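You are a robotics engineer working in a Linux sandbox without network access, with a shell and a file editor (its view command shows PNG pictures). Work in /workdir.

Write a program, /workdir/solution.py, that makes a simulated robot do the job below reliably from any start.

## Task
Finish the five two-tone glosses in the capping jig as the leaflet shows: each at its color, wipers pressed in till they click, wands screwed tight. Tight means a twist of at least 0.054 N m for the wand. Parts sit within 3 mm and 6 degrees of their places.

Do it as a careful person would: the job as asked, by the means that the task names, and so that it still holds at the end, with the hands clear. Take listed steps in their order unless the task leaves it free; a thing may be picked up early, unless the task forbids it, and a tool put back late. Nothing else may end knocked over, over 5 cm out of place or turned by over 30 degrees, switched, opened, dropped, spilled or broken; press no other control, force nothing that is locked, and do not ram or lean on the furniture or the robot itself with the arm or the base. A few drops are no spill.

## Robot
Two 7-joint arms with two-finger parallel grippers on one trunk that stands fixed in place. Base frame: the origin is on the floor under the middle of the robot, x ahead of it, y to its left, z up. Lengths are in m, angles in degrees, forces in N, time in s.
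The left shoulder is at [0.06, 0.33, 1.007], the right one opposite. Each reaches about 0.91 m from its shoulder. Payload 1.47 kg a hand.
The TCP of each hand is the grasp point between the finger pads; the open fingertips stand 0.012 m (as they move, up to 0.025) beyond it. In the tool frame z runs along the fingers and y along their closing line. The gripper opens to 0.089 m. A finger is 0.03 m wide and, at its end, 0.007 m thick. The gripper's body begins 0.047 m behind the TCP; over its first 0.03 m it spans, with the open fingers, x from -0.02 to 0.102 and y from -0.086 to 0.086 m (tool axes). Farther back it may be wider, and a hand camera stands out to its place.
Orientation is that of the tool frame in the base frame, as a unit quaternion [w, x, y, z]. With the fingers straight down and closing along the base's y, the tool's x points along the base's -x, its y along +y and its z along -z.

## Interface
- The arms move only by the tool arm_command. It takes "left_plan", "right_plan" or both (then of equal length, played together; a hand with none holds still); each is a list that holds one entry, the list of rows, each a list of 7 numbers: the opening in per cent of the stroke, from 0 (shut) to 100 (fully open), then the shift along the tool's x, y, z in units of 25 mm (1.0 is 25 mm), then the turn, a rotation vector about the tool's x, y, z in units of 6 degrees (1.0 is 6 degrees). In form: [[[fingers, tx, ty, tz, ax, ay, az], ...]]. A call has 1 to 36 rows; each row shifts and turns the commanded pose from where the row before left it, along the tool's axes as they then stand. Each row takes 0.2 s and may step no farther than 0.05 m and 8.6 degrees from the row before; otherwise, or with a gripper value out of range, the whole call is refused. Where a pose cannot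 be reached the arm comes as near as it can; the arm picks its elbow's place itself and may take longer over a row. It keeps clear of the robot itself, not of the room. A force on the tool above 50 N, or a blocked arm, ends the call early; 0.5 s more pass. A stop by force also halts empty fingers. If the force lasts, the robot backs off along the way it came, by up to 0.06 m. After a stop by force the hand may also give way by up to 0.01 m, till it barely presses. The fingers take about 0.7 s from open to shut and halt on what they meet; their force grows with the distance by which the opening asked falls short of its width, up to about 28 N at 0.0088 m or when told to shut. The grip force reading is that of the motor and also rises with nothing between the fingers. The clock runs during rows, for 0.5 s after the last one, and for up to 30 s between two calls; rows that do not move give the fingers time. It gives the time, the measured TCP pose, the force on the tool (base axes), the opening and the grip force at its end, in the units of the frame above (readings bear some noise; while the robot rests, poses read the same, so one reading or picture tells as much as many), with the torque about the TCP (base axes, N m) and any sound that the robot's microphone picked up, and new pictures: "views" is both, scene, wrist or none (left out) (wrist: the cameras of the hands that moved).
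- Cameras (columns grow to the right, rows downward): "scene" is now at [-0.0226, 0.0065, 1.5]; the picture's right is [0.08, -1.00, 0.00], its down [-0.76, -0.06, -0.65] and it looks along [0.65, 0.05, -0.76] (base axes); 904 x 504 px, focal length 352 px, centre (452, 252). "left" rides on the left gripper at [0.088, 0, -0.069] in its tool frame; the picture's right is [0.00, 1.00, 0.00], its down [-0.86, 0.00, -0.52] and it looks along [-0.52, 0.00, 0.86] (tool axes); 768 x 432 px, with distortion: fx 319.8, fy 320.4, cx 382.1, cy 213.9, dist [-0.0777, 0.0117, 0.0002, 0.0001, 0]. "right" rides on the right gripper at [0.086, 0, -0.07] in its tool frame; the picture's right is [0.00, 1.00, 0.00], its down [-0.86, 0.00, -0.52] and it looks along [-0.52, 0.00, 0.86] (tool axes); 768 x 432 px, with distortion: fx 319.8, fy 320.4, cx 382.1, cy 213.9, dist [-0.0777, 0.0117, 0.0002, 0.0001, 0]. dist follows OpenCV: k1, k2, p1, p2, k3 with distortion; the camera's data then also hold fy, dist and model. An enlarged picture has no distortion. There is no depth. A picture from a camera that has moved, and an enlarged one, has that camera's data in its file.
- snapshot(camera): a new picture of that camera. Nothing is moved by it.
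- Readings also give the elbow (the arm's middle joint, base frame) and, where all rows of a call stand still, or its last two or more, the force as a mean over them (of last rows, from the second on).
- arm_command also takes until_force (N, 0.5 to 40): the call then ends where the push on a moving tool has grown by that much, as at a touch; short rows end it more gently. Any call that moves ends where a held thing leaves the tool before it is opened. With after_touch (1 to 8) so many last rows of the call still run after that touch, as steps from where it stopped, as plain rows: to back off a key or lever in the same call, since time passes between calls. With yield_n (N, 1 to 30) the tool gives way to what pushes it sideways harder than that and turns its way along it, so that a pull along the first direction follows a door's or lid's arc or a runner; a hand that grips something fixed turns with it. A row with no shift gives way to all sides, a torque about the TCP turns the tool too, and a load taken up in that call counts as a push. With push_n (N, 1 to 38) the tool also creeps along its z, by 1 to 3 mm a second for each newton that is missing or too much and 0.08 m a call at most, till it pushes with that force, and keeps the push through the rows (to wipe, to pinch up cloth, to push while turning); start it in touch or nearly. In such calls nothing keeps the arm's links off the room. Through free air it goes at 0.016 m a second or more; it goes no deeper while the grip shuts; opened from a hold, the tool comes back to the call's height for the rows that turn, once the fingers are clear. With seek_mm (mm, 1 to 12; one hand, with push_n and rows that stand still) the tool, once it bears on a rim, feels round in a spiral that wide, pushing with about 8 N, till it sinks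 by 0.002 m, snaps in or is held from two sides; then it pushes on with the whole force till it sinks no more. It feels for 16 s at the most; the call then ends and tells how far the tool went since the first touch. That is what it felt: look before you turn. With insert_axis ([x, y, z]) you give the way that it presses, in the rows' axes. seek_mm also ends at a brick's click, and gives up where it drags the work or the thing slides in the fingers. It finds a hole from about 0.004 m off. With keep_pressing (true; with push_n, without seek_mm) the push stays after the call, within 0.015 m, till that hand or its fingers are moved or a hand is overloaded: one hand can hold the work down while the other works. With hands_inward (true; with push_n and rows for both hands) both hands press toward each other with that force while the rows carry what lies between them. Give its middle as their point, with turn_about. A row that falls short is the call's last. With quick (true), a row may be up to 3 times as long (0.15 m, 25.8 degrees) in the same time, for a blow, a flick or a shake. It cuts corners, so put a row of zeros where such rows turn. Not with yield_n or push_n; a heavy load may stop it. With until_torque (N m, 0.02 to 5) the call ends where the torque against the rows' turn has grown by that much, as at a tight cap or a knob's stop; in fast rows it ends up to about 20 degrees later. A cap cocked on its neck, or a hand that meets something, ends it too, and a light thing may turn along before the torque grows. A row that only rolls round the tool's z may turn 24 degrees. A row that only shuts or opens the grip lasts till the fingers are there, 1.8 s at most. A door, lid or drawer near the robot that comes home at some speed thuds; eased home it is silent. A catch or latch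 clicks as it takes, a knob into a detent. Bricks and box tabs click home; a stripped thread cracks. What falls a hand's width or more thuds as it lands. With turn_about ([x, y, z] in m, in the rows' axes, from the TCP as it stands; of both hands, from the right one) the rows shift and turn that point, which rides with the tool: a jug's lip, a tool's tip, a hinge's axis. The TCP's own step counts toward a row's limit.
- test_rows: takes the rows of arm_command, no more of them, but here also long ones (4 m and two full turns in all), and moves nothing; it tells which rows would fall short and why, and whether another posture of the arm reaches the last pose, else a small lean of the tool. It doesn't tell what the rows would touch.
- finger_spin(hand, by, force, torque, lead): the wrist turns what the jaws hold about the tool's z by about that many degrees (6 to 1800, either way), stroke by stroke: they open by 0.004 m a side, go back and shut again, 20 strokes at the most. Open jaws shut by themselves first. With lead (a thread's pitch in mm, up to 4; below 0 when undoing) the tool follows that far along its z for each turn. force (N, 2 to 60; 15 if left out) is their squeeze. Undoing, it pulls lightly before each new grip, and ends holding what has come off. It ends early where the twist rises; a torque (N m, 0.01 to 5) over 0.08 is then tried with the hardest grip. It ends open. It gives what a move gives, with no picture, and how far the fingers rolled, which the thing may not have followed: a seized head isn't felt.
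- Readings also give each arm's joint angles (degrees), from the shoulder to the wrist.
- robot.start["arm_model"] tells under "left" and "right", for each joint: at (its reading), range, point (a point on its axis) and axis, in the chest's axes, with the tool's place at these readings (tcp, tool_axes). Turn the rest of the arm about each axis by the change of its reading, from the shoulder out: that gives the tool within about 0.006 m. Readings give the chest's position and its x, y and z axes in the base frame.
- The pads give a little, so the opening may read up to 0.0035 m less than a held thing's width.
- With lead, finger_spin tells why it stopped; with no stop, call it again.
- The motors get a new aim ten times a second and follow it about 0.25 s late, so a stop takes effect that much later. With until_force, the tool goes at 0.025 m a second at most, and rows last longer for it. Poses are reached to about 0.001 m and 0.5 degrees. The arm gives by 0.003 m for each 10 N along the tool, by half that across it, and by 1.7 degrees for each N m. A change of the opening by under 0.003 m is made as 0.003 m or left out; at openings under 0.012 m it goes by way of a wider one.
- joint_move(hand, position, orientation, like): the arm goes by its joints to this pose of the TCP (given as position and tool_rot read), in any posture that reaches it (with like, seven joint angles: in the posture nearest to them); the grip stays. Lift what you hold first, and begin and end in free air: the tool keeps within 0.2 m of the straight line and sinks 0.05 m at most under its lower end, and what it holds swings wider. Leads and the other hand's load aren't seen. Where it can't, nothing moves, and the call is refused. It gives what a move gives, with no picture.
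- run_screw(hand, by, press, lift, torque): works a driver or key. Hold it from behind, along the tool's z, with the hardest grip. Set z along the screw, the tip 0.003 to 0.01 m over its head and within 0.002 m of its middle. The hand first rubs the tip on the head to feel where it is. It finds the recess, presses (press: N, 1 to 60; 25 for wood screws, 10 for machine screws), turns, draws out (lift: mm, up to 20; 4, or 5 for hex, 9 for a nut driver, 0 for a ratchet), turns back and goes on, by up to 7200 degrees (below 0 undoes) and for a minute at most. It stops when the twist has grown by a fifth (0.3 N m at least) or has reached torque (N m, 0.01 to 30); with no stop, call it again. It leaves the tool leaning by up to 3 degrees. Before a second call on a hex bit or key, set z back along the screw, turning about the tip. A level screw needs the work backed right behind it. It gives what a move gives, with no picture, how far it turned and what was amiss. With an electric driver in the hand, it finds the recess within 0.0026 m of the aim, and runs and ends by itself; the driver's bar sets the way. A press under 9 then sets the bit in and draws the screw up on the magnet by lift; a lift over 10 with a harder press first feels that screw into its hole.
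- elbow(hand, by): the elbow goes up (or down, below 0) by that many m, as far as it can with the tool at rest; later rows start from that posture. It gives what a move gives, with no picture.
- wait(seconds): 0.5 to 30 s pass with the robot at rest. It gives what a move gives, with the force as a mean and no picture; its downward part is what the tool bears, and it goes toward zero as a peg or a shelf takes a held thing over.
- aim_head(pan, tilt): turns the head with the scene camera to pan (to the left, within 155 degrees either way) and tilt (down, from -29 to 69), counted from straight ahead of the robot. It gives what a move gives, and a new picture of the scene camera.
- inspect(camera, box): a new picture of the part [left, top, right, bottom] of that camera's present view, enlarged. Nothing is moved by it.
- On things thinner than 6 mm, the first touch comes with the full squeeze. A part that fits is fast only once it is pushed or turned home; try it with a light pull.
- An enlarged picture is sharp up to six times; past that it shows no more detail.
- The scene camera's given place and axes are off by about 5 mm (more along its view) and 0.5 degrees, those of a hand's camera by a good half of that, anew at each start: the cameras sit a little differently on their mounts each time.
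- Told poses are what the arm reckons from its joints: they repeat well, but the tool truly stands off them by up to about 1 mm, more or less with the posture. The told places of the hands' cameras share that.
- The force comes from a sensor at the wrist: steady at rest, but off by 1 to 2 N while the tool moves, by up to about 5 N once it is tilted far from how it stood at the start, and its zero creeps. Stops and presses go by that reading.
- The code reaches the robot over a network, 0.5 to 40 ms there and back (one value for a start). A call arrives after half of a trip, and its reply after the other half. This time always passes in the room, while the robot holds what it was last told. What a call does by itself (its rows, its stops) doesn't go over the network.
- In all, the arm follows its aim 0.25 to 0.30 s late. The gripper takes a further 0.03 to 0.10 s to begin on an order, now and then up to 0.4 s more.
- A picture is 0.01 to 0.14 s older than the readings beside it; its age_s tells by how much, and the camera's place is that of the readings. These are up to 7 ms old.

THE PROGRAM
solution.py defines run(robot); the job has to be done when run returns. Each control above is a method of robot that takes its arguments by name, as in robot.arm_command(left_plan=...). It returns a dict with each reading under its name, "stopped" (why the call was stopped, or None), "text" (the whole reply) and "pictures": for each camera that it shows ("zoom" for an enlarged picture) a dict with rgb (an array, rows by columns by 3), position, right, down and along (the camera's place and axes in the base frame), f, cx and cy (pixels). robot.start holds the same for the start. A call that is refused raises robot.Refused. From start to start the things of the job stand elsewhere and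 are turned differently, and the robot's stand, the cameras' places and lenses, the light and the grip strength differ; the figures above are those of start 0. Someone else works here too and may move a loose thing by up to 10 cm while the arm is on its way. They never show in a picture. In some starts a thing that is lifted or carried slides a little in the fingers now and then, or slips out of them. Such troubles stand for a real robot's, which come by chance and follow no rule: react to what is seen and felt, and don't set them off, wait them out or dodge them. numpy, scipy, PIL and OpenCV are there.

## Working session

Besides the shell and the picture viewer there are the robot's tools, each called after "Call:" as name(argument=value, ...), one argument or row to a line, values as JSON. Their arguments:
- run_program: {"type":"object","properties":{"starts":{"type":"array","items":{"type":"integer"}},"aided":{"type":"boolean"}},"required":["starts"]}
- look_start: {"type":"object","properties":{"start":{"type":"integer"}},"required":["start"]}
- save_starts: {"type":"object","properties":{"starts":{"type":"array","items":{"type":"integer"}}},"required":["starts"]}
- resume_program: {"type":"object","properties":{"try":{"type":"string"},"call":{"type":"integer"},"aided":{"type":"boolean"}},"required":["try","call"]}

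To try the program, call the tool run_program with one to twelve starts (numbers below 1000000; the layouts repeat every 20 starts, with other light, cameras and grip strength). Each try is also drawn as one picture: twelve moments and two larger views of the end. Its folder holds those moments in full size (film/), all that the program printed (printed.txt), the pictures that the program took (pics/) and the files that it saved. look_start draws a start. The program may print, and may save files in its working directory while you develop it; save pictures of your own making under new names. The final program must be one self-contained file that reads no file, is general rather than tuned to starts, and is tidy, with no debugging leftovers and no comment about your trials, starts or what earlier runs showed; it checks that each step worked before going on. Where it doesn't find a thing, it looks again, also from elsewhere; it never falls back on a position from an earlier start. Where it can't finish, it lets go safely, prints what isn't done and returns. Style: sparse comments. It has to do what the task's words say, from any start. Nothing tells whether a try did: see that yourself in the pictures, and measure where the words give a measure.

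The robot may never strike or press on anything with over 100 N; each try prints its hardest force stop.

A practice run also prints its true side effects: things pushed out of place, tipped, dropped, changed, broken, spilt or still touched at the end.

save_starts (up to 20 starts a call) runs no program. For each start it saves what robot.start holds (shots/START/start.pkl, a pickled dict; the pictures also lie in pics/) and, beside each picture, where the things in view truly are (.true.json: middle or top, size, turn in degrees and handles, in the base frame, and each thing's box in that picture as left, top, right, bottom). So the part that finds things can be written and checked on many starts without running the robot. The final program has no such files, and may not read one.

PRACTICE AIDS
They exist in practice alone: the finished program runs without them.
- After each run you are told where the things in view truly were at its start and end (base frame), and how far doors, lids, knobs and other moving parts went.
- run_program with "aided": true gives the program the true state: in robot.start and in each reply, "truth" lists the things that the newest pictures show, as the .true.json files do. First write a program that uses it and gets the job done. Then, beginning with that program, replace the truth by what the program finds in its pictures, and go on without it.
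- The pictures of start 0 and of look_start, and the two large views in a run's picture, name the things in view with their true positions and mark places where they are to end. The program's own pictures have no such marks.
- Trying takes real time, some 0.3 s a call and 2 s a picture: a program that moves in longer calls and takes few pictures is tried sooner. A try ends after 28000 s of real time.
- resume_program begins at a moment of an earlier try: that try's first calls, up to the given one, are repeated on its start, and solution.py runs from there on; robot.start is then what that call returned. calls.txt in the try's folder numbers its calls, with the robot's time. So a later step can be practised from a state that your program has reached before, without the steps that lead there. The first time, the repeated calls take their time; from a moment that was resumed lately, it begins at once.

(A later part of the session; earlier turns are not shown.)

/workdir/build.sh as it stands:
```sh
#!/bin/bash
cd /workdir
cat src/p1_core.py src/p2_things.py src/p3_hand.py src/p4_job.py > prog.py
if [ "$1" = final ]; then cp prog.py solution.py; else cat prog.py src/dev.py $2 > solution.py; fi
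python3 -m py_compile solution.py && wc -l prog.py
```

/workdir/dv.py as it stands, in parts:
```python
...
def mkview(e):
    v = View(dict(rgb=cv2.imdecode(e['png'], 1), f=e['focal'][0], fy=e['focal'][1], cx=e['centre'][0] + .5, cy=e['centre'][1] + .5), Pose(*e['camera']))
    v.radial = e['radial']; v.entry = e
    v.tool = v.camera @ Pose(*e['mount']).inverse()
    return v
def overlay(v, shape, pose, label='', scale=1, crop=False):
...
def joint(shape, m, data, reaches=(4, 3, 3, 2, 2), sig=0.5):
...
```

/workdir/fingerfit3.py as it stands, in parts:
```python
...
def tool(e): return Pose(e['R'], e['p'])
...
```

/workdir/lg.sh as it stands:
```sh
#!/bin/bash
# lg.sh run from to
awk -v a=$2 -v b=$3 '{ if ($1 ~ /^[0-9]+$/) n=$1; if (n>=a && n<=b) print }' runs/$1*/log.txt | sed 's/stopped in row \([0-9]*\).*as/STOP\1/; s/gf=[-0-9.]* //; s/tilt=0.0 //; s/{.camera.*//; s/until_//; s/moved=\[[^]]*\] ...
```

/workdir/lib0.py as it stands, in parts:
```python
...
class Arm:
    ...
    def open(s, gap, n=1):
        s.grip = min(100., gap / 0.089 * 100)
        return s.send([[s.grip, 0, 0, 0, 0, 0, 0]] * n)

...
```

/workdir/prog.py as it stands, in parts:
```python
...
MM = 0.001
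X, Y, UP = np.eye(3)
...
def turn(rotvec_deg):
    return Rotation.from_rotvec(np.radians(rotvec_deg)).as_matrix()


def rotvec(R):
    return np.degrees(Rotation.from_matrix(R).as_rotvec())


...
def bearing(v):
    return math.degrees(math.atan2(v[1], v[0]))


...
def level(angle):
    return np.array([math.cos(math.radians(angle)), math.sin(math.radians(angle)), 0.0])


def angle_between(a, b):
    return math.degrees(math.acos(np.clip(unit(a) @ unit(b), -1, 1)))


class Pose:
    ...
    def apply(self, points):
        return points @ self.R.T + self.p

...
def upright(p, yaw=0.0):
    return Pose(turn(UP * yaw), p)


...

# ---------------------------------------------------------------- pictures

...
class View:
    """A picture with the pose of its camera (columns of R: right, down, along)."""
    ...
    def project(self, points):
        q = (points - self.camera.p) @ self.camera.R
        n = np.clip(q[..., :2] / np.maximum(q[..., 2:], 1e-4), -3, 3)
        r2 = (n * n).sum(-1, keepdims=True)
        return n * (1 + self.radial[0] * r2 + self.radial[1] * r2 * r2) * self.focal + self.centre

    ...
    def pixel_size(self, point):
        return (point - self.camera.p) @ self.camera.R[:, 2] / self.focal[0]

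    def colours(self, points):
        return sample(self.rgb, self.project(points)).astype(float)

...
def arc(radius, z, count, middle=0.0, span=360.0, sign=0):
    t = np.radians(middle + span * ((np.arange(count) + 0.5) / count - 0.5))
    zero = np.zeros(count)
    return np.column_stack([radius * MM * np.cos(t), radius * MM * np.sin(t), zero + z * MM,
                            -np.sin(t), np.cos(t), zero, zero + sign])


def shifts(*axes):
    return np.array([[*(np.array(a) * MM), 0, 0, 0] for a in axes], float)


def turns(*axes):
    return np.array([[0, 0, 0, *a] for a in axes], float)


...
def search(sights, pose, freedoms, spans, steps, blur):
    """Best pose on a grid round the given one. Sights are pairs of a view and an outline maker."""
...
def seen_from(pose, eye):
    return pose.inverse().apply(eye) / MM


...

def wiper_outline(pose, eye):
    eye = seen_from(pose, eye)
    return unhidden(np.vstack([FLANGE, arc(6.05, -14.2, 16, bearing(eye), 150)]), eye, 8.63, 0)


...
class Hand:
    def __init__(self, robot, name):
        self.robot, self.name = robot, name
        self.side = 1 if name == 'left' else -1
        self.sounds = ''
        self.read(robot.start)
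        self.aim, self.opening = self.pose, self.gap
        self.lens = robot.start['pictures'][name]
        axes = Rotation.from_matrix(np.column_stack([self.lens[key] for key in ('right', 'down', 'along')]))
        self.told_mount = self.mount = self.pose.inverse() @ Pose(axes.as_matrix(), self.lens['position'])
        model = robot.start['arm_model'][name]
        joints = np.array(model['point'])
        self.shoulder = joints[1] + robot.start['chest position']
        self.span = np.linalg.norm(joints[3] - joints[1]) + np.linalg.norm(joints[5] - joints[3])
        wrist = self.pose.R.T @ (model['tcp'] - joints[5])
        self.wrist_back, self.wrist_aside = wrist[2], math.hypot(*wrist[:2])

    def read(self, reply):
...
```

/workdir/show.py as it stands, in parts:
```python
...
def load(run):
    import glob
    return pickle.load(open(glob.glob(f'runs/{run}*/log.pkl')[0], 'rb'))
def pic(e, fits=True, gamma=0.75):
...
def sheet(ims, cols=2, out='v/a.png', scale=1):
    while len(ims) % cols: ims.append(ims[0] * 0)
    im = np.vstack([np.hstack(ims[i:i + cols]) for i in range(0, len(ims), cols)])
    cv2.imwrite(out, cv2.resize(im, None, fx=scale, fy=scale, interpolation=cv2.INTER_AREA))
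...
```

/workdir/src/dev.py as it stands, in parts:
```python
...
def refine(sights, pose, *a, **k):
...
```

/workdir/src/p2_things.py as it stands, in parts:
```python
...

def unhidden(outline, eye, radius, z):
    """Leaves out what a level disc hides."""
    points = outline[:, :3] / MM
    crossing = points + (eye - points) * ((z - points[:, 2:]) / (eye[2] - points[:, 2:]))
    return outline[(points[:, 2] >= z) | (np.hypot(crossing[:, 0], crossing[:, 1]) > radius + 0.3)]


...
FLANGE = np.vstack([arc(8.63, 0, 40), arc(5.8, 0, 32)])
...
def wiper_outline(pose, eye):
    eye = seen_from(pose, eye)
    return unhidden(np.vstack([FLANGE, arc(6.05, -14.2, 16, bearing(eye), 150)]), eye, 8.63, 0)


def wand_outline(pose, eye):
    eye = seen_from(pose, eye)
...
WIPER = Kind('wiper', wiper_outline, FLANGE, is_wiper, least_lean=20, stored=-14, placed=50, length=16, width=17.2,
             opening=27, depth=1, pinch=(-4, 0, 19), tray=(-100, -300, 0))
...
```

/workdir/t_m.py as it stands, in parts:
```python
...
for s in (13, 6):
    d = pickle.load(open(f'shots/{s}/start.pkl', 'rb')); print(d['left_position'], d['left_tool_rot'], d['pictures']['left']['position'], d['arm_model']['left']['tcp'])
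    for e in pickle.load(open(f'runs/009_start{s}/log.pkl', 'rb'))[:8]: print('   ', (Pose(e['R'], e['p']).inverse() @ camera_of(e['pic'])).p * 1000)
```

View /workdir/v/a.png

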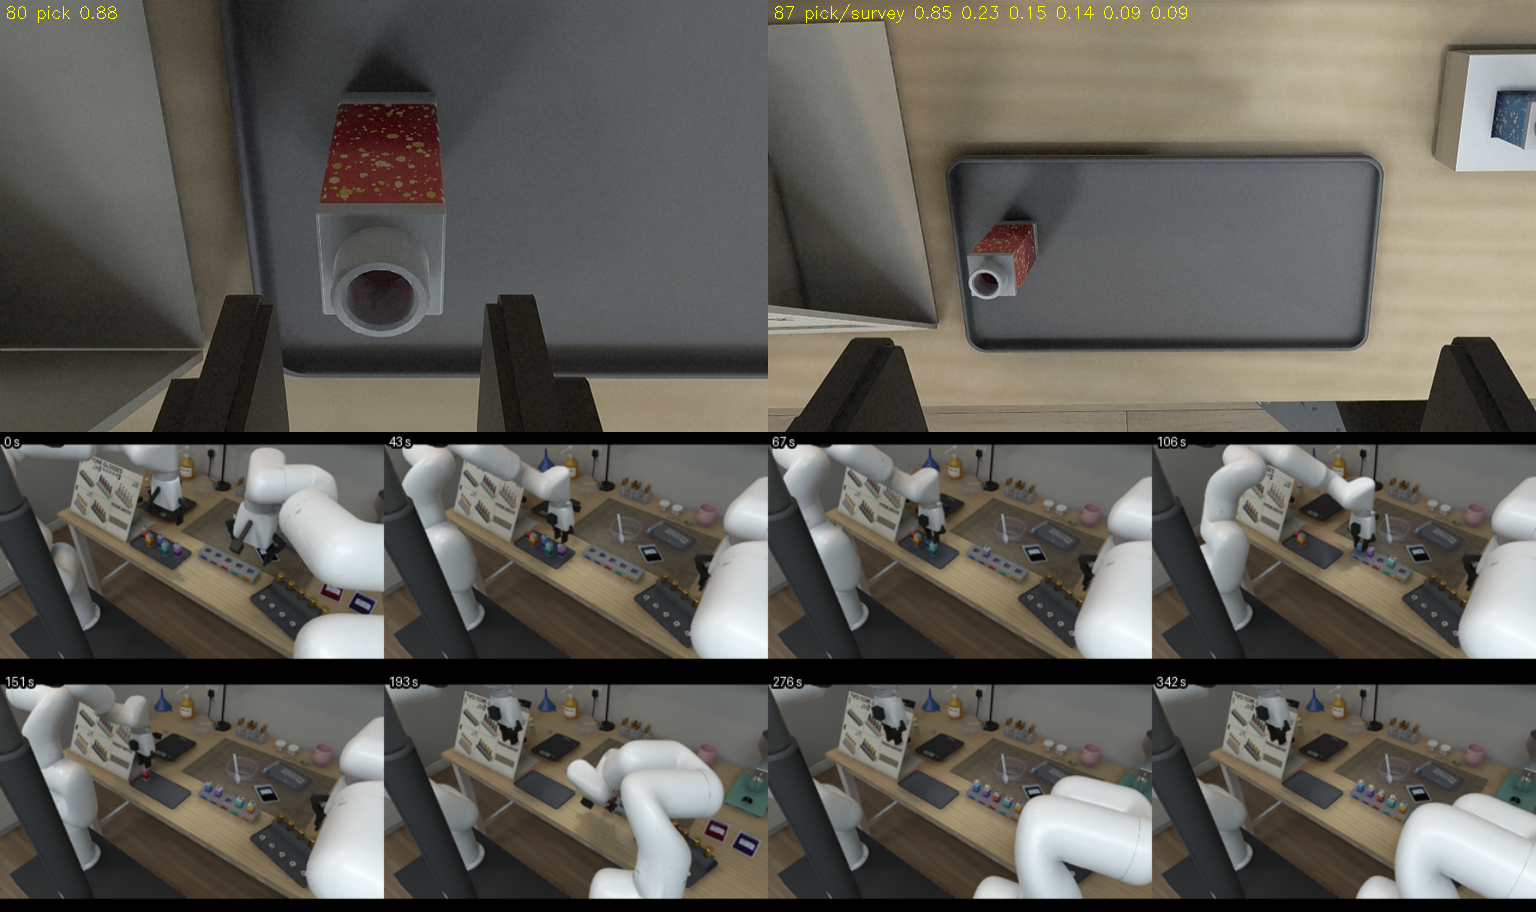

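```bash
cd /workdir && python3 - <<'E'
import json,glob,numpy as np,cv2,pickle
from prog import *
ims=[]
for s in range(20):
    st=pickle.load(open(f'shots/{s}/start.pkl','rb'))
    p=st['pictures']['scene']
    cam=Pose(np.column_stack([p['right'],p['down'],p['along']]),p['position'])
    v=View(p,cam)
    B=[]
    for f in glob.glob(f'shots/{s}/pics/*.true.json'):
        d=json.load(open(f)); d=d if isinstance(d,list) else d.get('things',d)
        B+=[t['centre'] for t in d if 'barrel' in t['name']]
    b=np.array(max(B,key=lambda c:c[1]))
    xs=b[0]+np.linspace(0.15,-0.17,320); ys=b[1]+np.linspace(0.2,-0.1,300)
    P=np.stack(np.meshgrid(xs,ys,[0.76],indexing='ij'),-1)[:,:,0]
    im=v.colours(P).astype(np.uint8)[:,:,::-1].copy()
    im=(255*(im/255.)**.7).astype(np.uint8)
    cv2.circle(im,(200,150),3,(0,255,0),-1)
    for d in (45,55,65): cv2.line(im,(200-d,0),(200-d,319),(0,0,255) if d==55 else (255,0,0),1)
    cv2.putText(im,str(s),(3,14),0,.5,(0,255,255),1)
    ims.append(im)
cv2.imwrite('v/a.png',np.vstack([np.hstack(ims[i:i+5]) for i in range(0,20,5)]))
E
```

```text
(no output)
```

View /workdir/v/a.png

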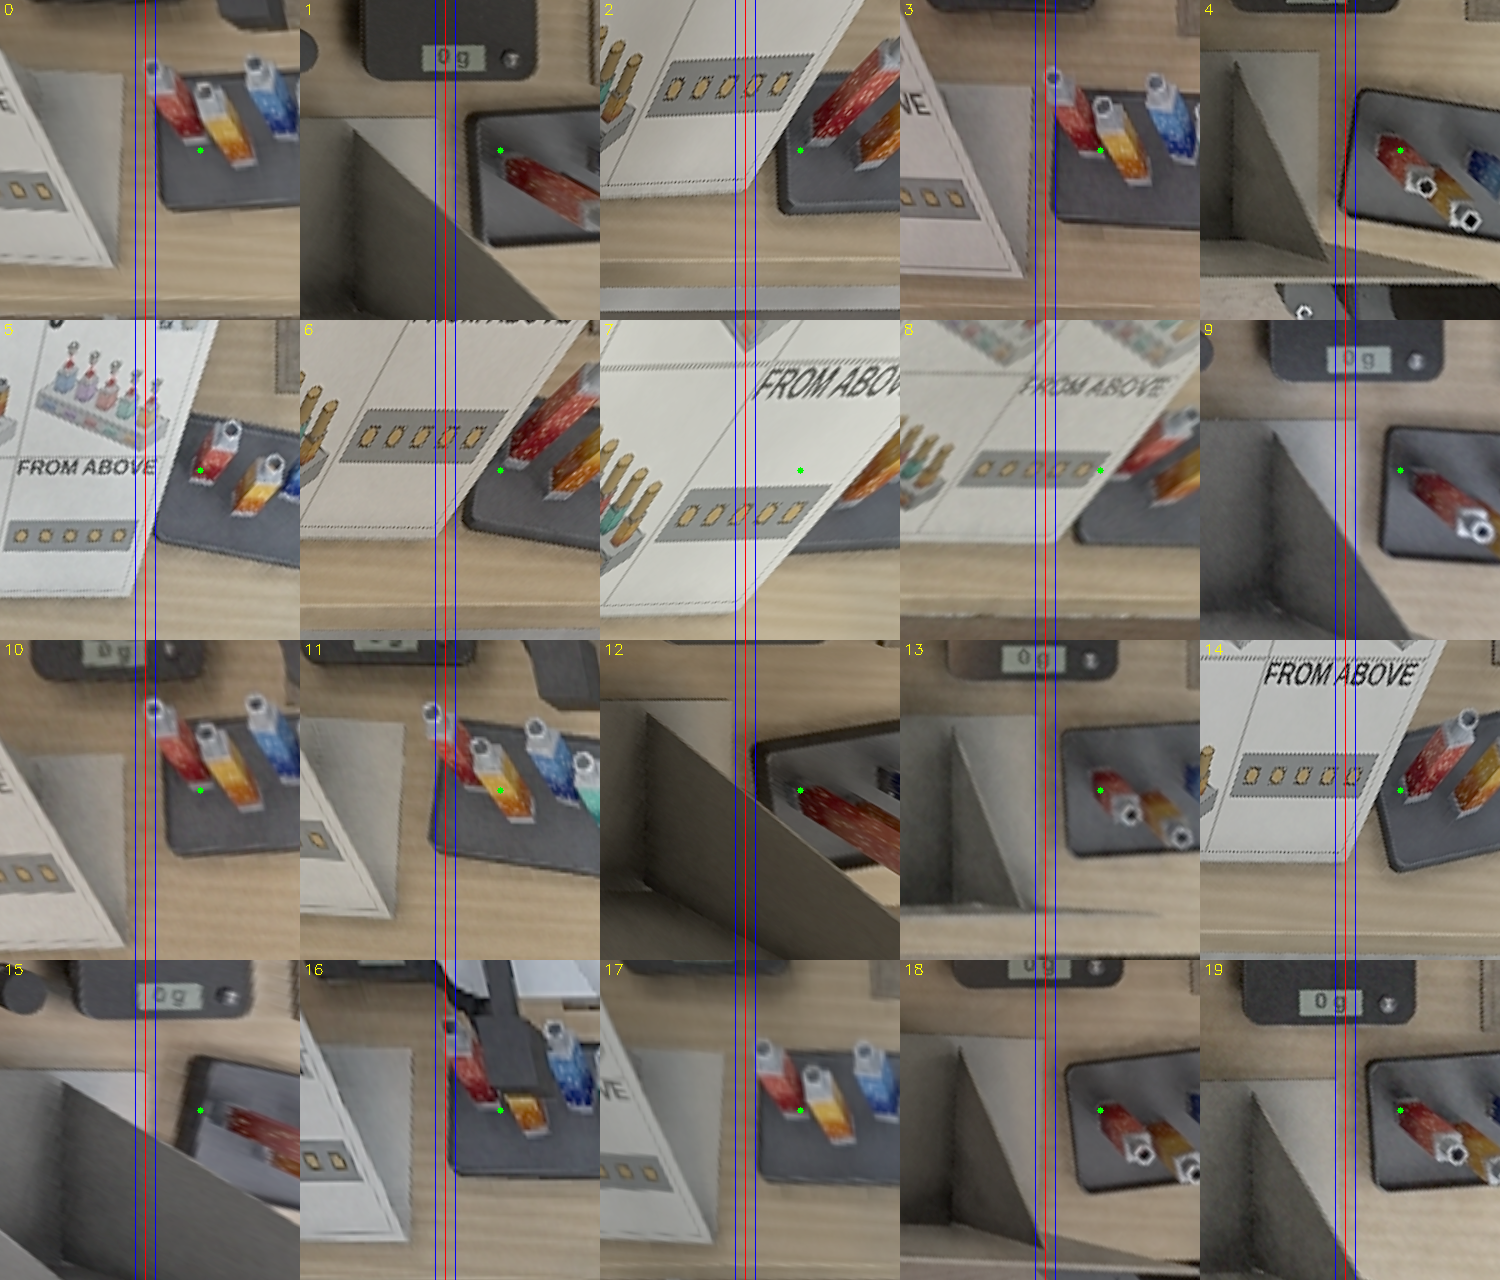

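```bash
cd /workdir && ./lg.sh 015_start33 115 149 | grep -vE "home_in|insert/move n=[0-9] p"; echo; ./lg.sh 015_start21 171 198 | grep -vE "home_in|insert/move n=[0-9] p"
```

```text
 115 inspect pick 
 fit pick/locate wiper p=[ 638.6 -168.6 780.9] yaw=-0.0 share=0.92 err=[0.6 0.4 0.9] dyaw=-3.0 truetilt=0
 116 t=192 r pick/move n=2 p=[ 631.4 -172. 828.8] h=15.7 l=34.0 gap=26.8 F=[1.3, 1.0, -0.4] Tz=-0.03 
 118 t=195 r pick/move n=6 {'force': 4} p=[ 632.1 -170.2 797.4] h=15.7 l=34.0 gap=26.8 F=[1.4, 1.1, -0.5] Tz=-0.04 
 119 t=197 r pick/open_to n=1 p=[ 632.1 -170.3 797.4] h=15.7 l=34.0 gap=16.4 F=[1.2, 0.7, -0.3] Tz=-0.03 
 120 t=198 r pick/move n=4 p=[ 631.9 -170.3 809.3] h=15.7 l=34.0 gap=16.4 F=[1.4, 0.8, -0.4] Tz=-0.02 
 121 t=202 r insert/aim_at/travel/move n=17 p=[707.1 136. 886.4] h=35.8 l=34.0 gap=16.4 F=[1.3, 0.6, 0.2] Tz=0.04 
 NEW wiper [0.712, 0.14, 0.861] yaw=-68.0 tilt=1
 122 inspect insert/aim_at 
 fit insert/aim_at/fit_held wiper p=[712.4 139.8 869.7] yaw=35.8 tilt=0.2 share=0.75 err=[ 0.4 -0.2 -0.3] dyaw=13.8 truetilt=1
 fit insert/aim_at/fit_held wiper p=[712.2 139.6 868.2] yaw=35.8 tilt=10.0 share=0.82 err=[ 0.2 -0.4 -1.8] dyaw=13.8 truetilt=1
 HELD wiper was=[-3.7 0. 17.4] change=[-1.3 0. 1.2] turn=[ 0. -10. -0.]
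 fit insert/aim_at/locate neck p=[725.9 150. 841.9] yaw=-0.1 share=0.82 err=[0.9 0. 0.9] dyaw=-0.1 truetilt=0
 126 t=207 r insert/move n=5 {'force': 4} p=[718.4 145.5 872.3] h=36.0 l=44.2 gap=16.4 F=[1.4, 0.7, 0.8] Tz=0.05 STOP5 
 128 t=210 r insert/aim_at/travel/move n=5 p=[703.9 134.6 886.3] h=35.9 l=44.2 gap=16.4 F=[1.3, 1.0, -0.1] Tz=0.02 
 129 inspect insert/aim_at 
 fit insert/aim_at/fit_held wiper p=[711.5 140.1 869.5] yaw=35.8 tilt=0.2 share=0.72 err=[-0.5 -0.9 -2.5] dyaw=13.8 truetilt=10
 fit insert/aim_at/fit_held wiper p=[711.5 140. 871.4] yaw=35.8 tilt=10.1 share=0.69 err=[-0.5 -1. -0.6] dyaw=13.8 truetilt=10
 HELD wiper was=[-5. 0. 18.6] change=[ 0.1 -0. -0.1] turn=[ 0. 0. -0.]
 fit insert/aim_at/locate neck p=[725.9 150. 841.9] yaw=-0.1 share=0.68 err=[0.9 0. 0.9] dyaw=-0.1 truetilt=0
 133 t=215 r insert/move n=6 {'force': 4} p=[718.7 145. 872.1] h=36.0 l=44.3 gap=16.4 F=[1.5, 1.1, 0.8] Tz=0.01 STOP6 
 135 t=218 r insert/aim_at/travel/move n=5 p=[703.4 133.9 886.6] h=36.2 l=43.9 gap=16.4 F=[1.6, 0.9, 0.0] Tz=0.03 
 136 inspect insert/aim_at 
 fit insert/aim_at/fit_held wiper p=[711. 139.3 870. ] yaw=35.9 tilt=0.2 share=0.68 err=[-0. -0.7 -3. ] dyaw=13.9 truetilt=10
 fit insert/aim_at/fit_held wiper p=[711. 139.3 871.8] yaw=36.0 tilt=9.8 share=0.65 err=[-0. -0.7 -1.2] dyaw=14.0 truetilt=10
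 HELD wiper was=[-5. 0. 18.5] change=[ 0.1 -0. -0.1] turn=[-0. 0. 0.]
 fit insert/aim_at/locate neck p=[725.7 149.8 841.9] yaw=-0.1 share=0.64 err=[ 0.7 -0.2 0.9] dyaw=-0.1 truetilt=0
 140 t=223 r insert/move n=6 {'force': 4} p=[717.9 145.2 872.2] h=36.1 l=44.5 gap=16.4 F=[1.5, 1.0, 0.9] Tz=0.03 STOP6 
 142 t=226 r insert/aim_at/travel/move n=5 p=[703. 134.6 886.2] h=35.9 l=43.8 gap=16.4 F=[1.3, 0.9, 0.2] Tz=0.02 
 143 inspect insert/aim_at 
 fit insert/aim_at/fit_held wiper p=[710.6 140. 869.6] yaw=35.8 tilt=0.2 share=0.75 err=[-0.4 -1. -2.4] dyaw=13.8 truetilt=10
 fit insert/aim_at/fit_held wiper p=[710.5 140. 871.3] yaw=35.8 tilt=9.7 share=0.68 err=[-0.5 -1. -0.7] dyaw=13.8 truetilt=10
 HELD wiper was=[-4.8 0. 18.5] change=[ 0. 0. -0.] turn=[0. 0. 0.]
 fit insert/aim_at/locate neck p=[725.7 150.1 841.9] yaw=-0.1 share=0.64 err=[0.7 0.1 0.9] dyaw=-0.1 truetilt=0
 147 t=231 r insert/move n=5 {'force': 4} p=[718. 145. 867.5] h=36.0 l=43.9 gap=16.4 F=[0.6, 0.4, 3.1] Tz=0.06 
 148 t=232 r insert/open_to n=1 p=[718. 144.8 864.7] h=36.0 l=43.9 gap=26.5 F=[1.6, 1.0, -0.1] Tz=0.03 
 149 t=233 r press/move n=3 p=[717.4 144.5 889.6] h=36.0 l=43.9 gap=26.5 F=[1.3, 0.9, -0.1] Tz=0.02 

 171 inspect pick 
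 fit pick/locate wiper p=[ 517.7 -223.6 779.5] yaw=-0.0 share=0.91 err=[-0.3 0.4 -0.5] dyaw=-8.0 truetilt=0
 172 t=268 r pick/move n=2 p=[ 514.7 -225.6 827.7] h=12.8 l=19.7 gap=27.4 F=[0.7, 0.4, 0.5] Tz=-0.01 
 174 t=271 r pick/move n=6 {'force': 4} p=[ 514.8 -224.3 797.2] h=13.4 l=20.1 gap=27.4 F=[0.9, 0.4, 0.5] Tz=-0.01 
 175 t=272 r pick/open_to n=1 p=[ 514.9 -223.5 797.4] h=13.1 l=19.8 gap=17.1 F=[0.6, 2.0, 0.6] Tz=-0.02 
 176 t=274 r pick/move n=4 p=[ 514.7 -223.8 809. ] h=13.0 l=19.7 gap=17.1 F=[0.9, -0.2, 0.2] Tz=-0.01 
 177 t=277 r insert/aim_at/travel/move n=17 p=[608.1 88. 885.6] h=37.4 l=19.8 gap=17.1 F=[0.5, -0.2, 0.3] Tz=0.01 
 NEW wiper [0.611, 0.089, 0.862] yaw=-57.0 tilt=5
 178 inspect insert/aim_at 
 fit insert/aim_at/fit_held wiper p=[610.1 89.5 868.9] yaw=37.5 tilt=0.2 share=0.50 err=[-0.9 0.5 -2.1] dyaw=4.5 truetilt=5
 fit insert/aim_at/fit_held wiper p=[609.1 88.9 866.5] yaw=37.5 tilt=1.9 share=0.56 err=[-1.9 -0.1 -4.5] dyaw=4.5 truetilt=5
 HELD wiper was=[-3.5 0. 17.7] change=[-1.7 -0.1 0.7] turn=[-0. -1.9 0. ]
 fit insert/aim_at/locate neck p=[625. 100. 840.5] yaw=-0.0 share=0.70 err=[ 0. 0. -0.5] dyaw=-0.0 truetilt=0
 182 t=282 r insert/move n=5 {'force': 4} p=[624. 99.1 872.8] h=37.0 l=22.0 gap=17.1 F=[0.4, 0.1, 1.1] Tz=-0.02 STOP5 
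 184 t=285 r insert/aim_at/travel/move n=5 p=[609.8 87.5 887.5] h=37.0 l=22.1 gap=17.1 F=[0.7, 0.2, 0.5] Tz=0.02 
 185 inspect insert/aim_at 
 fit insert/aim_at/fit_held wiper p=[611.3 88.6 867.9] yaw=37.0 tilt=0.3 share=0.52 err=[-1.7 -0.4 -5.1] dyaw=5.0 truetilt=6
 fit insert/aim_at/fit_held wiper p=[611.3 88.6 867.9] yaw=37.0 tilt=0.3 share=0.52 err=[-1.7 -0.4 -5.1] dyaw=5.0 truetilt=6
 HELD wiper was=[-5.2 -0.1 18.4] change=[-0.4 -0. 0.4] turn=[-0. -0. 0.]
 fit insert/aim_at/locate neck p=[625.2 99.9 840.5] yaw=-0.0 share=0.76 err=[ 0.2 -0.1 -0.5] dyaw=-0.0 truetilt=0
 189 t=290 r insert/move n=6 {'force': 4} p=[624.5 99.4 872.7] h=37.5 l=22.2 gap=17.1 F=[0.6, 0.2, 1.1] Tz=-0.01 STOP6 
 191 t=293 r insert/aim_at/travel/move n=5 p=[609.6 87.2 888. ] h=37.5 l=21.8 gap=17.1 F=[0.6, 0.0, 0.6] Tz=0.0 
 192 inspect insert/aim_at 
 fit insert/aim_at/fit_held wiper p=[611. 88.3 868.5] yaw=37.4 tilt=0.3 share=0.51 err=[-2. 0.3 -4.5] dyaw=4.4 truetilt=6
 fit insert/aim_at/fit_held wiper p=[611. 88.3 868.5] yaw=37.4 tilt=0.3 share=0.51 err=[-2. 0.3 -4.5] dyaw=4.4 truetilt=6
 HELD wiper was=[-5.7 -0.1 18.8] change=[ 0.1 -0. -0.1] turn=[ 0. -0.1 -0. ]
 fit insert/aim_at/locate neck p=[625. 100.1 840.5] yaw=-0.0 share=0.77 err=[-0. 0.1 -0.5] dyaw=-0.0 truetilt=0
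 196 t=298 r insert/move n=6 {'force': 4} p=[622.9 99.3 867.1] h=37.5 l=22.1 gap=17.1 F=[0.3, -0.1, 1.2] Tz=0.0 
 197 t=299 r insert/open_to n=1 p=[622.9 99.3 867.1] h=37.5 l=22.1 gap=27.0 F=[0.6, -0.1, 0.3] Tz=0.02 
 198 t=300 r press/move n=3 p=[622.6 99. 891.5] h=37.4 l=22.0 gap=27.0 F=[0.1, -0.1, 0.2] Tz=-0.01 
```

```bash
cd /workdir && python3 - <<'E'
import show,cv2,numpy as np
ims=[]
for run,ns in (('015_start33',(122,129,136,143)),('015_start21',(178,185)),('015_start25',(206,213)),('015_start20',(185,))):
    L={e['n']:e for e in show.load(run)}
    for n in ns: ims.append(show.pic(L[n]))
show.sheet(ims,3,scale=.75)
E
```

```text
(no output)
```

View /workdir/v/a.png

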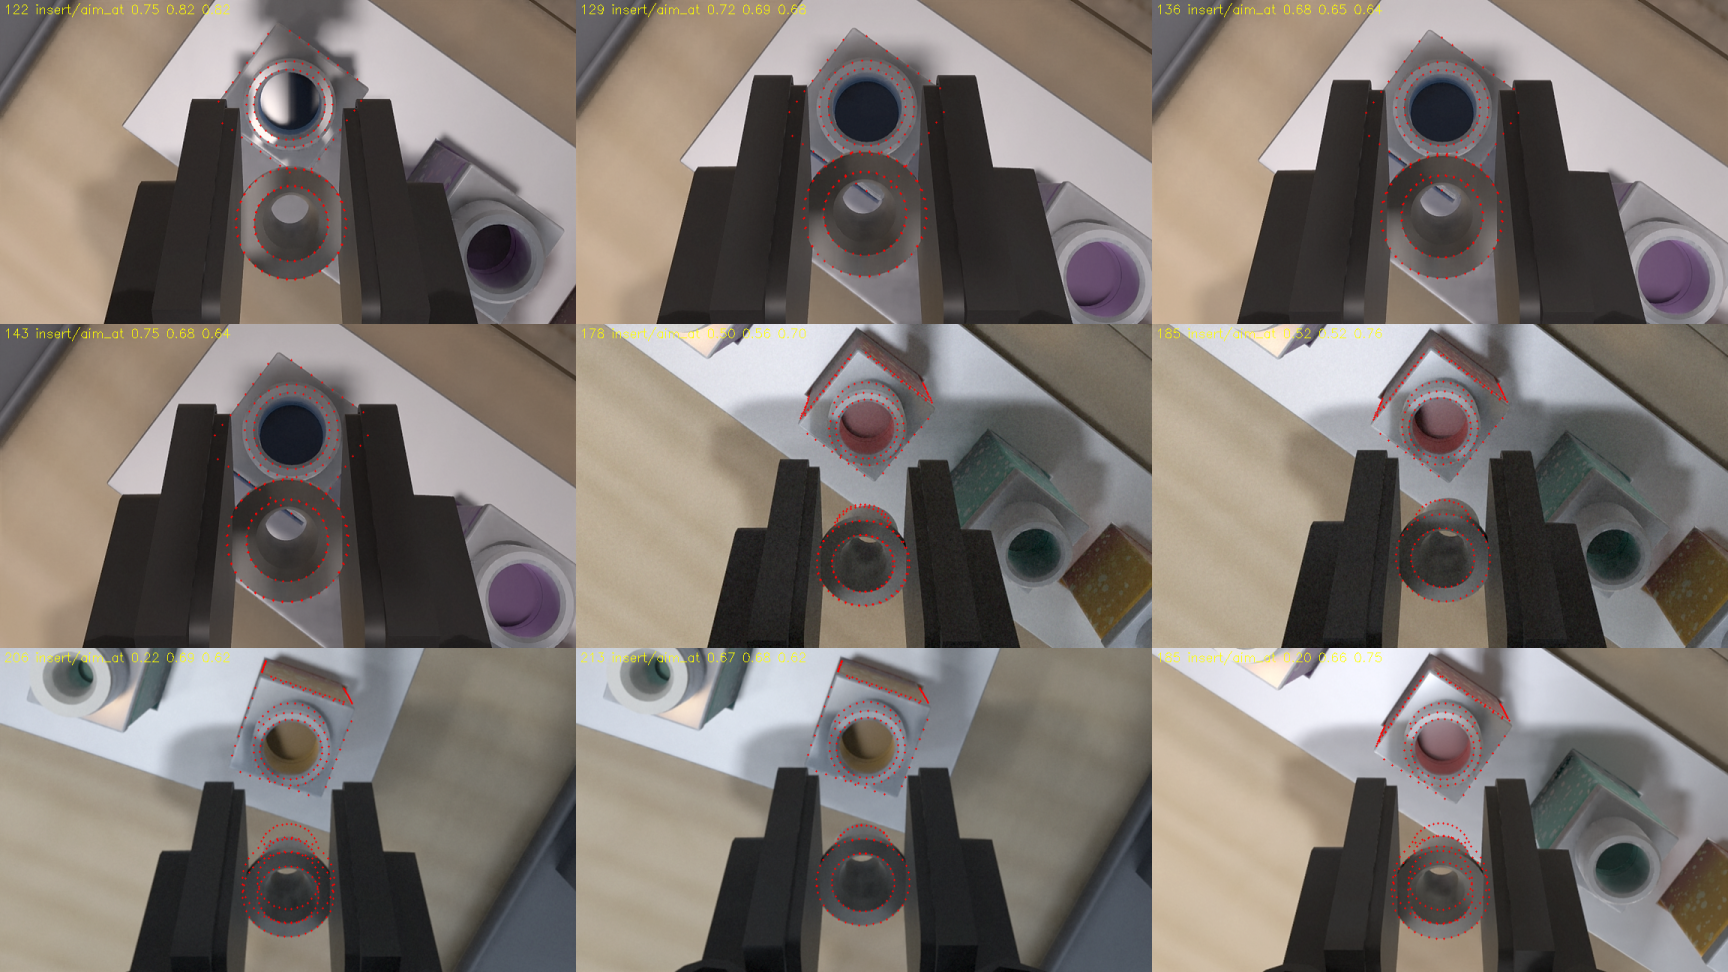

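```bash
cd /workdir && cat > t_wip.py <<'E'
from dv import *
import glob,pickle
D=[]
for f in sorted(glob.glob('runs/01[45]*/log.pkl')):
    for e in pickle.load(open(f,'rb')):
        if 'aim_at' in e['where'] and e['fits'] and e['fits'][0]['shape']=='wiper_outline':
            t=[t for t in e['truth'] if t['name']=='wiper' and t['centre'][2]>0.85]
            e['run']=f[5:16]; e['t']=t[0]; e['truth']=None
            D.append(e)
pickle.dump(D,open('wipers.pkl','wb'))
print(len(D),[e['t']['tilt'] for e in D])
ims=[]
for e in D[::3][:24]:
    v=mkview(e); f=e['fits'][0]; pose=Pose(f['R'],f['p'])
    uv=v.project(pose.p); r=13*MM/v.pixel_size(pose.p)
    M=np.array([[128/r,0,128-uv[0]*128/r],[0,128/r,140-uv[1]*128/r]])
    im=cv2.warpAffine(v.rgb[:,:,::-1],M,(256,256),flags=cv2.INTER_CUBIC)
    im=(255*(im/im.max())**.6).astype(np.uint8).copy()
    cv2.putText(im,f"{e['run'][4:]} {e['n']} t{e['t']['tilt']}",(3,12),0,.45,(0,255,255),1)
    ims.append(im)
cv2.imwrite('v/a.png',np.vstack([np.hstack(ims[i:i+6]) for i in range(0,len(ims)//6*6,6)]))
E
python3 t_wip.py
```

```text
69 [1, 0, 4, 1, 0, 0, 5, 0, 4, 2, 5, 1, 5, 0, 1, 5, 6, 6, 1, 1, 1, 6, 1, 0, 1, 0, 1, 1, 1, 5, 6, 6, 0, 2, 1, 1, 5, 1, 1, 1, 1, 1, 0, 1, 0, 1, 3, 1, 2, 3, 3, 5, 1, 4, 0, 5, 1, 1, 1, 0, 1, 1, 10, 10, 10, 4, 1, 0, 1]
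```

View /workdir/v/a.png

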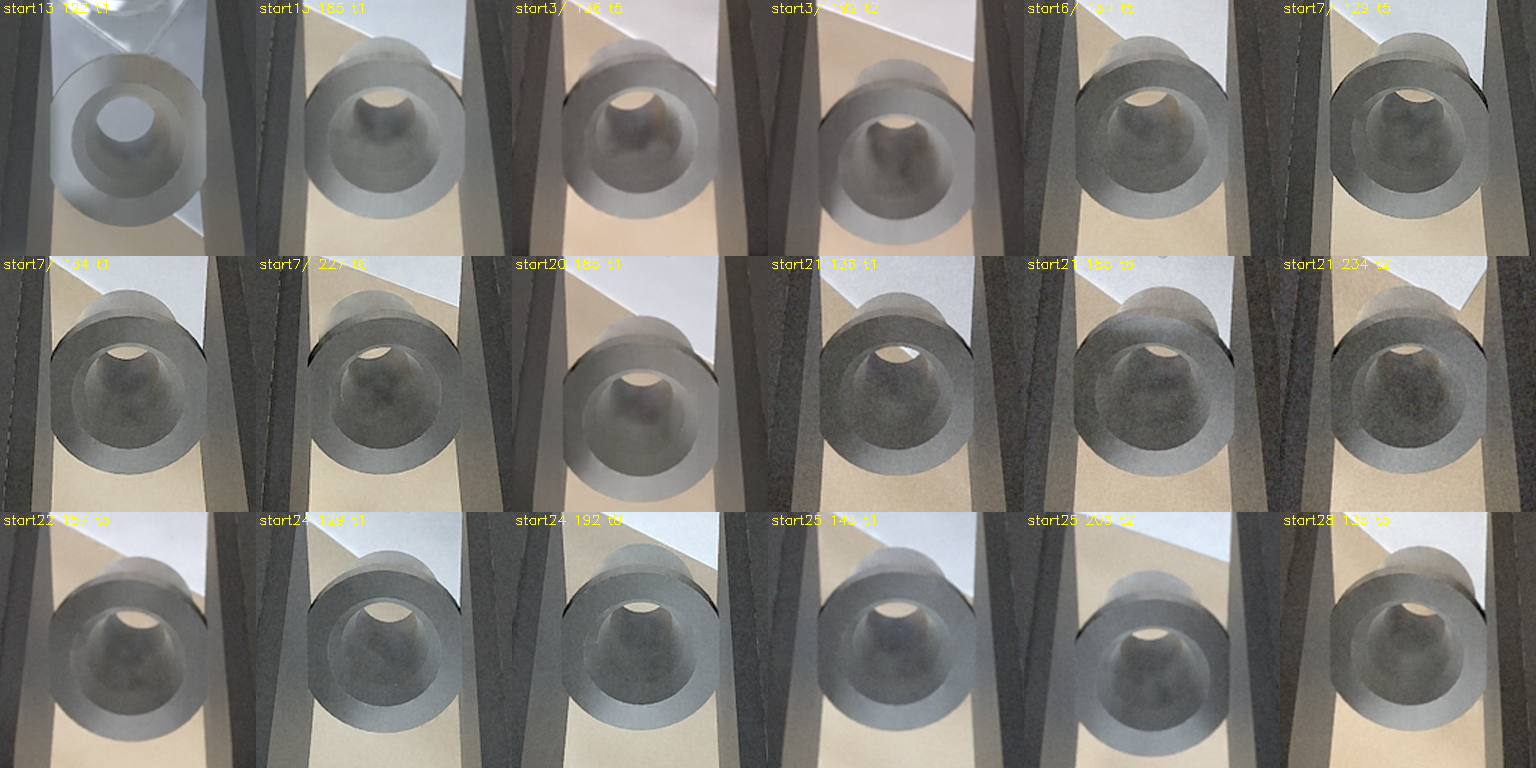

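```bash
cd /workdir && cat > t_wip2.py <<'E'
from dv import *
import pickle
D=pickle.load(open('wipers.pkl','rb'))
def crossing(o,eye,z):
    p=o[:,:3]/MM
    c=p+(eye-p)*((z-p[:,2:])/(eye[2]-p[:,2:]))
    return np.hypot(c[:,0],c[:,1])
def shape(m,pose,eye):
    eye=seen_from(pose,eye); b=bearing(eye)
    ro,ri,rs,zs,rh,zh=m
    skirt=arc(rs,zs,20,b,150); hole=arc(rh,zh,24)
    s0=arc(6.05,-14.2,20,b,150); h0=arc(3.6,-15,24)
    return np.vstack([arc(ro,0,40),arc(ri,0,32),skirt[crossing(s0,eye,-2)>9],hole[crossing(h0,eye,0)<5.5]])
m=[8.63,5.8,6.05,-14.2,3.6,-15]
data=[]
for e in D:
    if e['t']['tilt']>1: continue
    v=mkview(e); f=max(e['fits'][:2],key=lambda f:f['share']-0.02*angle_between(f['R'][:,2],UP))
    pose=Pose(e['fits'][0]['R'],f['p'])
    pose=upright(pose.p,pose.yaw)
    data.append([v,pose,shifts(X,Y,UP)])
m=joint(shape,m,data,(8,6,5,4,3,2,2),sig=1)
ims=[overlay(v,lambda p,e:shape(m,p,e),pose,crop=(256,300)) for v,pose,_ in data[:18]]
cv2.imwrite('v/a.png',np.vstack([np.hstack(ims[i:i+6]) for i in range(0,18,6)]))
E
python3 t_wip2.py
```

```text
m [  8.62   5.78   6.07 -13.42   3.3  -15.83] share 0.81
support [0.5, 0.62, 0.57, 0.57, 0.5, 0.5]
```

View /workdir/v/a.png

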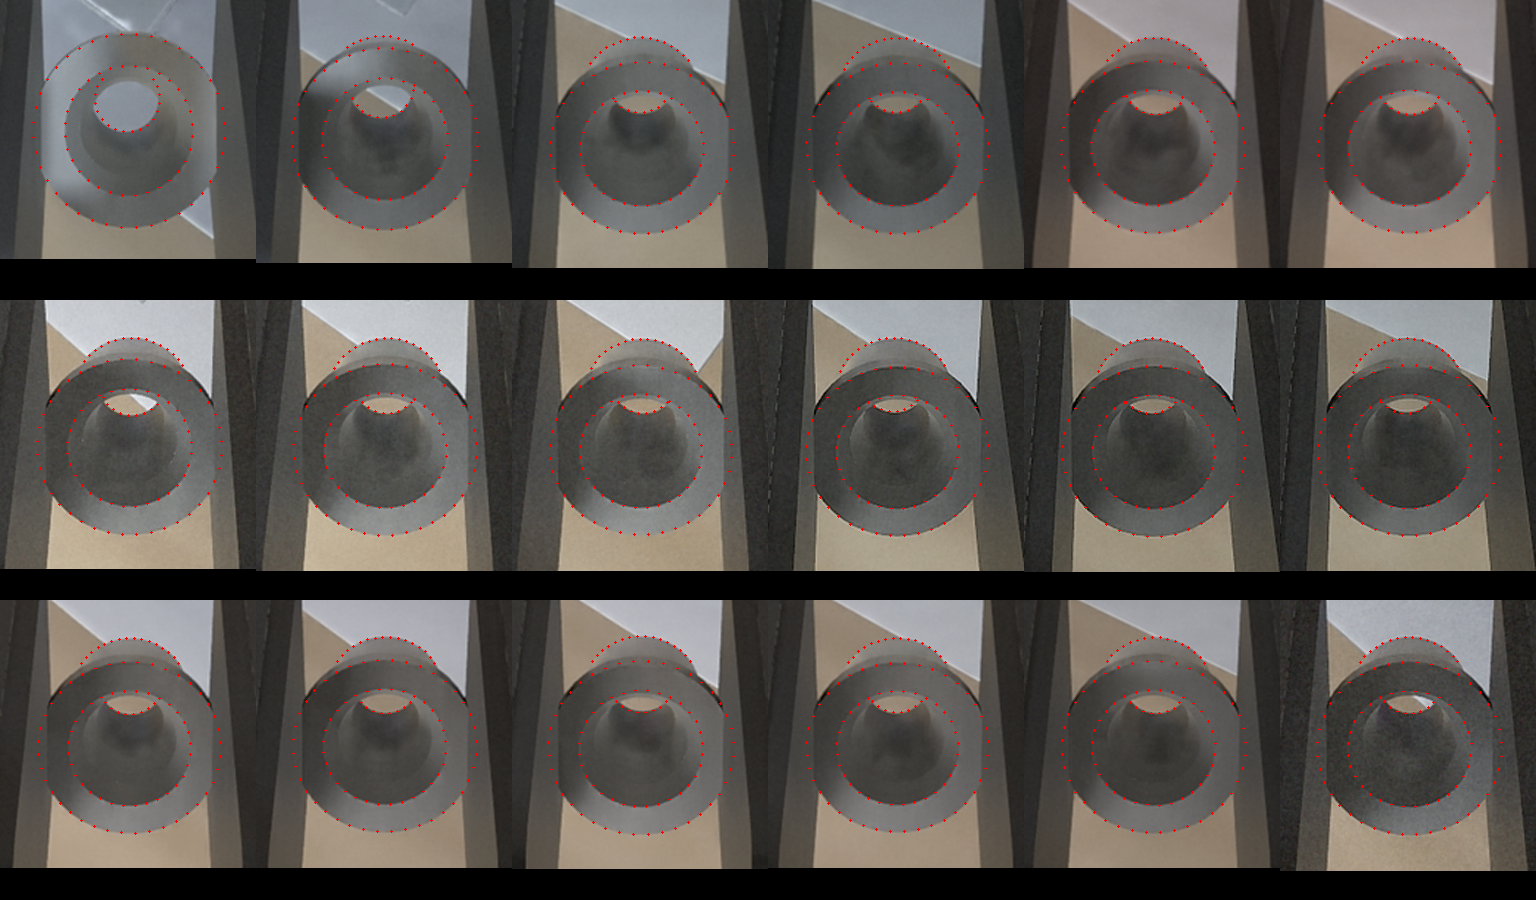

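```bash
cd /workdir && python3 - <<'E'
s=open('src/p2_things.py').read()
s=s.replace('''def unhidden(outline, eye, radius, z):
    """Leaves out what a level disc hides."""
    points = outline[:, :3] / MM
    crossing = points + (eye - points) * ((z - points[:, 2:]) / (eye[2] - points[:, 2:]))
    return outline[(points[:, 2] >= z) | (np.hypot(crossing[:, 0], crossing[:, 1]) > radius + 0.3)]
''','''def sight_radius(outline, eye, z):
    """How far from the axis the lines of sight to an outline pass this level."""
    points = outline[:, :3] / MM
    crossing = points + (eye - points) * ((z - points[:, 2:]) / (eye[2] - points[:, 2:]))
    return np.hypot(crossing[:, 0], crossing[:, 1])


def unhidden(outline, eye, radius, z):
    """Leaves out what a level disc hides."""
    return outline[(outline[:, 2] / MM >= z) | (sight_radius(outline, eye, z) > radius + 0.3)]
''')
s=s.replace('''    eye = seen_from(pose, eye)
    return unhidden(np.vstack([FLANGE, arc(6.05, -14.2, 16, bearing(eye), 150)]), eye, 8.63, 0)
''','''    eye = seen_from(pose, eye)
    skirt, bore = arc(6.07, -13.4, 20, bearing(eye), 150), arc(3.3, -15.8, 30)
    return np.vstack([arc(8.63, 0, 14, bearing(eye), 110), arc(8.63, 0, 14, bearing(eye) + 180, 110), arc(5.8, 0, 28),
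                      unhidden(skirt, eye, 8.7, -2), bore[sight_radius(bore, eye, 0) < 5.5]])
''')
open('src/p2_things.py','w').write(s)
E
./build.sh dev; cat > t_wip3.py <<'E'
from dv import *
import pickle,time
D=pickle.load(open('wipers.pkl','rb'))
rng=np.random.default_rng(0)
def fit(view,tool,guess,kind,cock):
    sights=[(view,kind.outline)]
    x,y,z=tool.R.T
    tilts=turns(y,np.cross(y,UP))
    freedoms=np.vstack([shifts(x,y,z),tilts])
    slid=search(sights,guess,freedoms,(6,0,12,10,0),(.75,1,1,2,1),.4*MM)
    out=[]
    for g in (guess,slid):
        if cock:
            g=refine([(view,flange_outline)],g,freedoms[:3],(3,.3,3),(8,5,3))[0]
            g=search(sights,upright(g.p,guess.yaw),tilts,(12,8),(1,1),.25*MM)
        out.append(refine(sights,g,freedoms,(3,.3,3,2,2),(5,3,3,2)))
    (k,ks),(s,ss)=out
    return (s,ss) if ss>ks+.03 else (k,ks)
ims=[];E=[]
for e in D:
    v=mkview(e); f=max(e['fits'][:2],key=lambda f:f['share']-0.02*angle_between(f['R'][:,2],UP))
    g=Pose(e['fits'][0]['R'],f['p']+v.tool.R@(rng.uniform(-1,1,3)*[3,0,4]*MM))
    g=upright(g.p,g.yaw)
    pose,sh=fit(v,v.tool,g,WIPER,True)
    t=e['t']; c=pose.apply(UP*-.008)
    r=rotvec(upright(pose.p,pose.yaw).R.T@pose.R)
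    tilt=angle_between(pose.R[:,2],UP)
    E.append([tilt-t['tilt'],sh,*((c-t['centre'])*1000)])
    if abs(tilt-t['tilt'])>1.2 or sh<.6:
        print(e['run'],e['n'],'true',t['tilt'],'roll,pitch',r[:2],'share',round(sh,2),(c-t['centre'])*1000)
        ims.append(overlay(v,wiper_outline,pose,f"{e['n']} t{t['tilt']} {r[:2]}",crop=(256,300)))
E=np.array(E); print(E.mean(0),E.std(0),E.min(0),E.max(0))
while len(ims)%6 or not ims: ims.append(np.zeros((300,256,3),np.uint8))
cv2.imwrite('v/a.png',np.vstack([np.hstack(ims[i:i+6]) for i in range(0,min(18,len(ims)),6)]))
E
python3 t_wip3.py
```

```text
902 prog.py
015_start20 227 true 1 roll,pitch [0.01 2.6 ] share 0.68 [1.99 0.08 1.7 ]
015_start28 198 true 0 roll,pitch [0.33 2.96] share 0.7 [0.41 1.41 1.46]
015_start33 129 true 10 roll,pitch [ 0.53 -5.7 ] share 0.66 [ 0.1  -0.45 -0.81]
015_start33 136 true 10 roll,pitch [ 0.27 -5.36] share 0.71 [ 0.56 -0.26 -0.41]
015_start33 143 true 10 roll,pitch [ 0.41 -5.23] share 0.7 [ 0.09 -0.54 -0.9 ]
015_start33 227 true 1 roll,pitch [0.67 2.95] share 0.68 [1.75 0.36 3.29]
[-0.08  0.89  0.24  0.32 -0.25] [1.12 0.09 0.53 0.51 0.95] [-4.75  0.66 -0.74 -0.95 -1.58] [2.98 1.   1.99 1.41 3.29]
```

View /workdir/v/a.png

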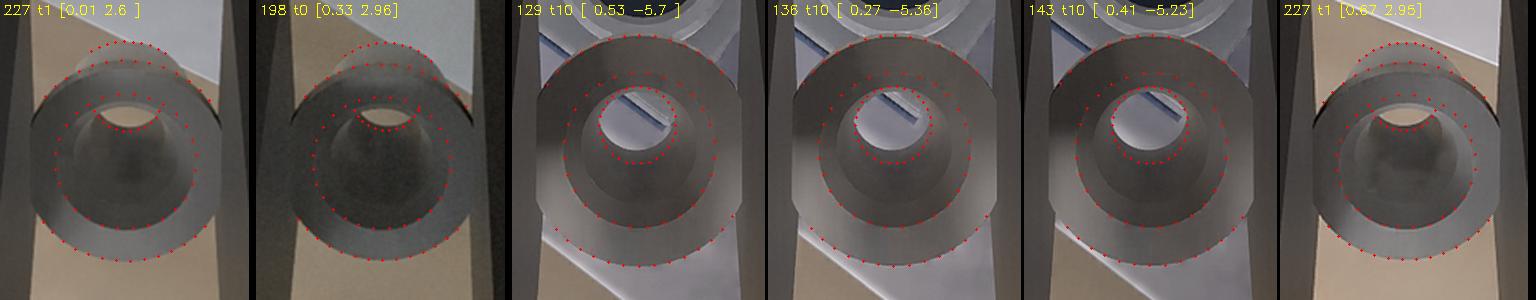

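```bash
cd /workdir && cat > t_wip4.py <<'E'
from dv import *
import pickle,time
D=[e for e in pickle.load(open('wipers.pkl','rb')) if e['t']['tilt']==10]
e=D[0]; v=mkview(e); f=e['fits'][0]; g=upright(f['p'],bearing(f['R'][:,0]))
x,y,z=v.tool.R.T; tilts=turns(y,np.cross(y,UP)); fr=np.vstack([shifts(x,y,z),tilts]); S=[(v,wiper_outline)]
print(g.p,seen_from(g,v.camera.p),len(wiper_outline(g,v.camera.p)))
g=refine([(v,flange_outline)],g,fr[:3],(3,.3,3),(8,5,3))[0]
print(g.p)
for a in range(-14,15,2):
    p=Pose(turn(y*a)@g.R,g.p)
    q,sh=refine(S,p,fr,(3,.3,3,2,2),(5,3,3,2)); print(a,rotvec(q.R@g.R.T)@y,round(sh,2),q.p*1000)
p=search(S,g,tilts,(12,8),(1,1),.25*MM); print(rotvec(p.R@g.R.T)@y)
E
python3 t_wip4.py
```

```text
[0.71 0.14 0.87] [  4.22  -0.03 123.8 ] 86
[0.71 0.14 0.87]
-14 -14.34778960644807 0.63 [711.7  140.18 871.66]
-12 -13.74409622000948 0.63 [711.69 140.17 871.46]
-10 -10.45041660428099 0.53 [711.63 140.11 870.66]
-8 -6.8205596277043075 0.57 [711.58 140.08 869.86]
-6 -6.440182976604283 0.57 [711.57 140.08 869.78]
-4 -3.637279531255233 0.57 [711.54 140.06 869.45]
-2 -3.0111020885102477 0.55 [711.53 140.06 869.39]
0 0.03533877624680855 0.58 [711.5  140.05 869.37]
2 2.01983621939745 0.53 [711.5  140.03 869.43]
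4 5.588245530588582 0.67 [711.5  140.03 870.11]
6 5.628972311411053 0.67 [711.5  140.03 870.11]
8 9.815454012301808 0.8 [711.51 140.03 871.33]
10 9.833595791429683 0.8 [711.51 140.03 871.34]
12 11.68943704975226 0.71 [711.52 140.04 871.99]
14 12.251207383092114 0.7 [711.51 140.04 872.2 ]
6.9999999999999964
```

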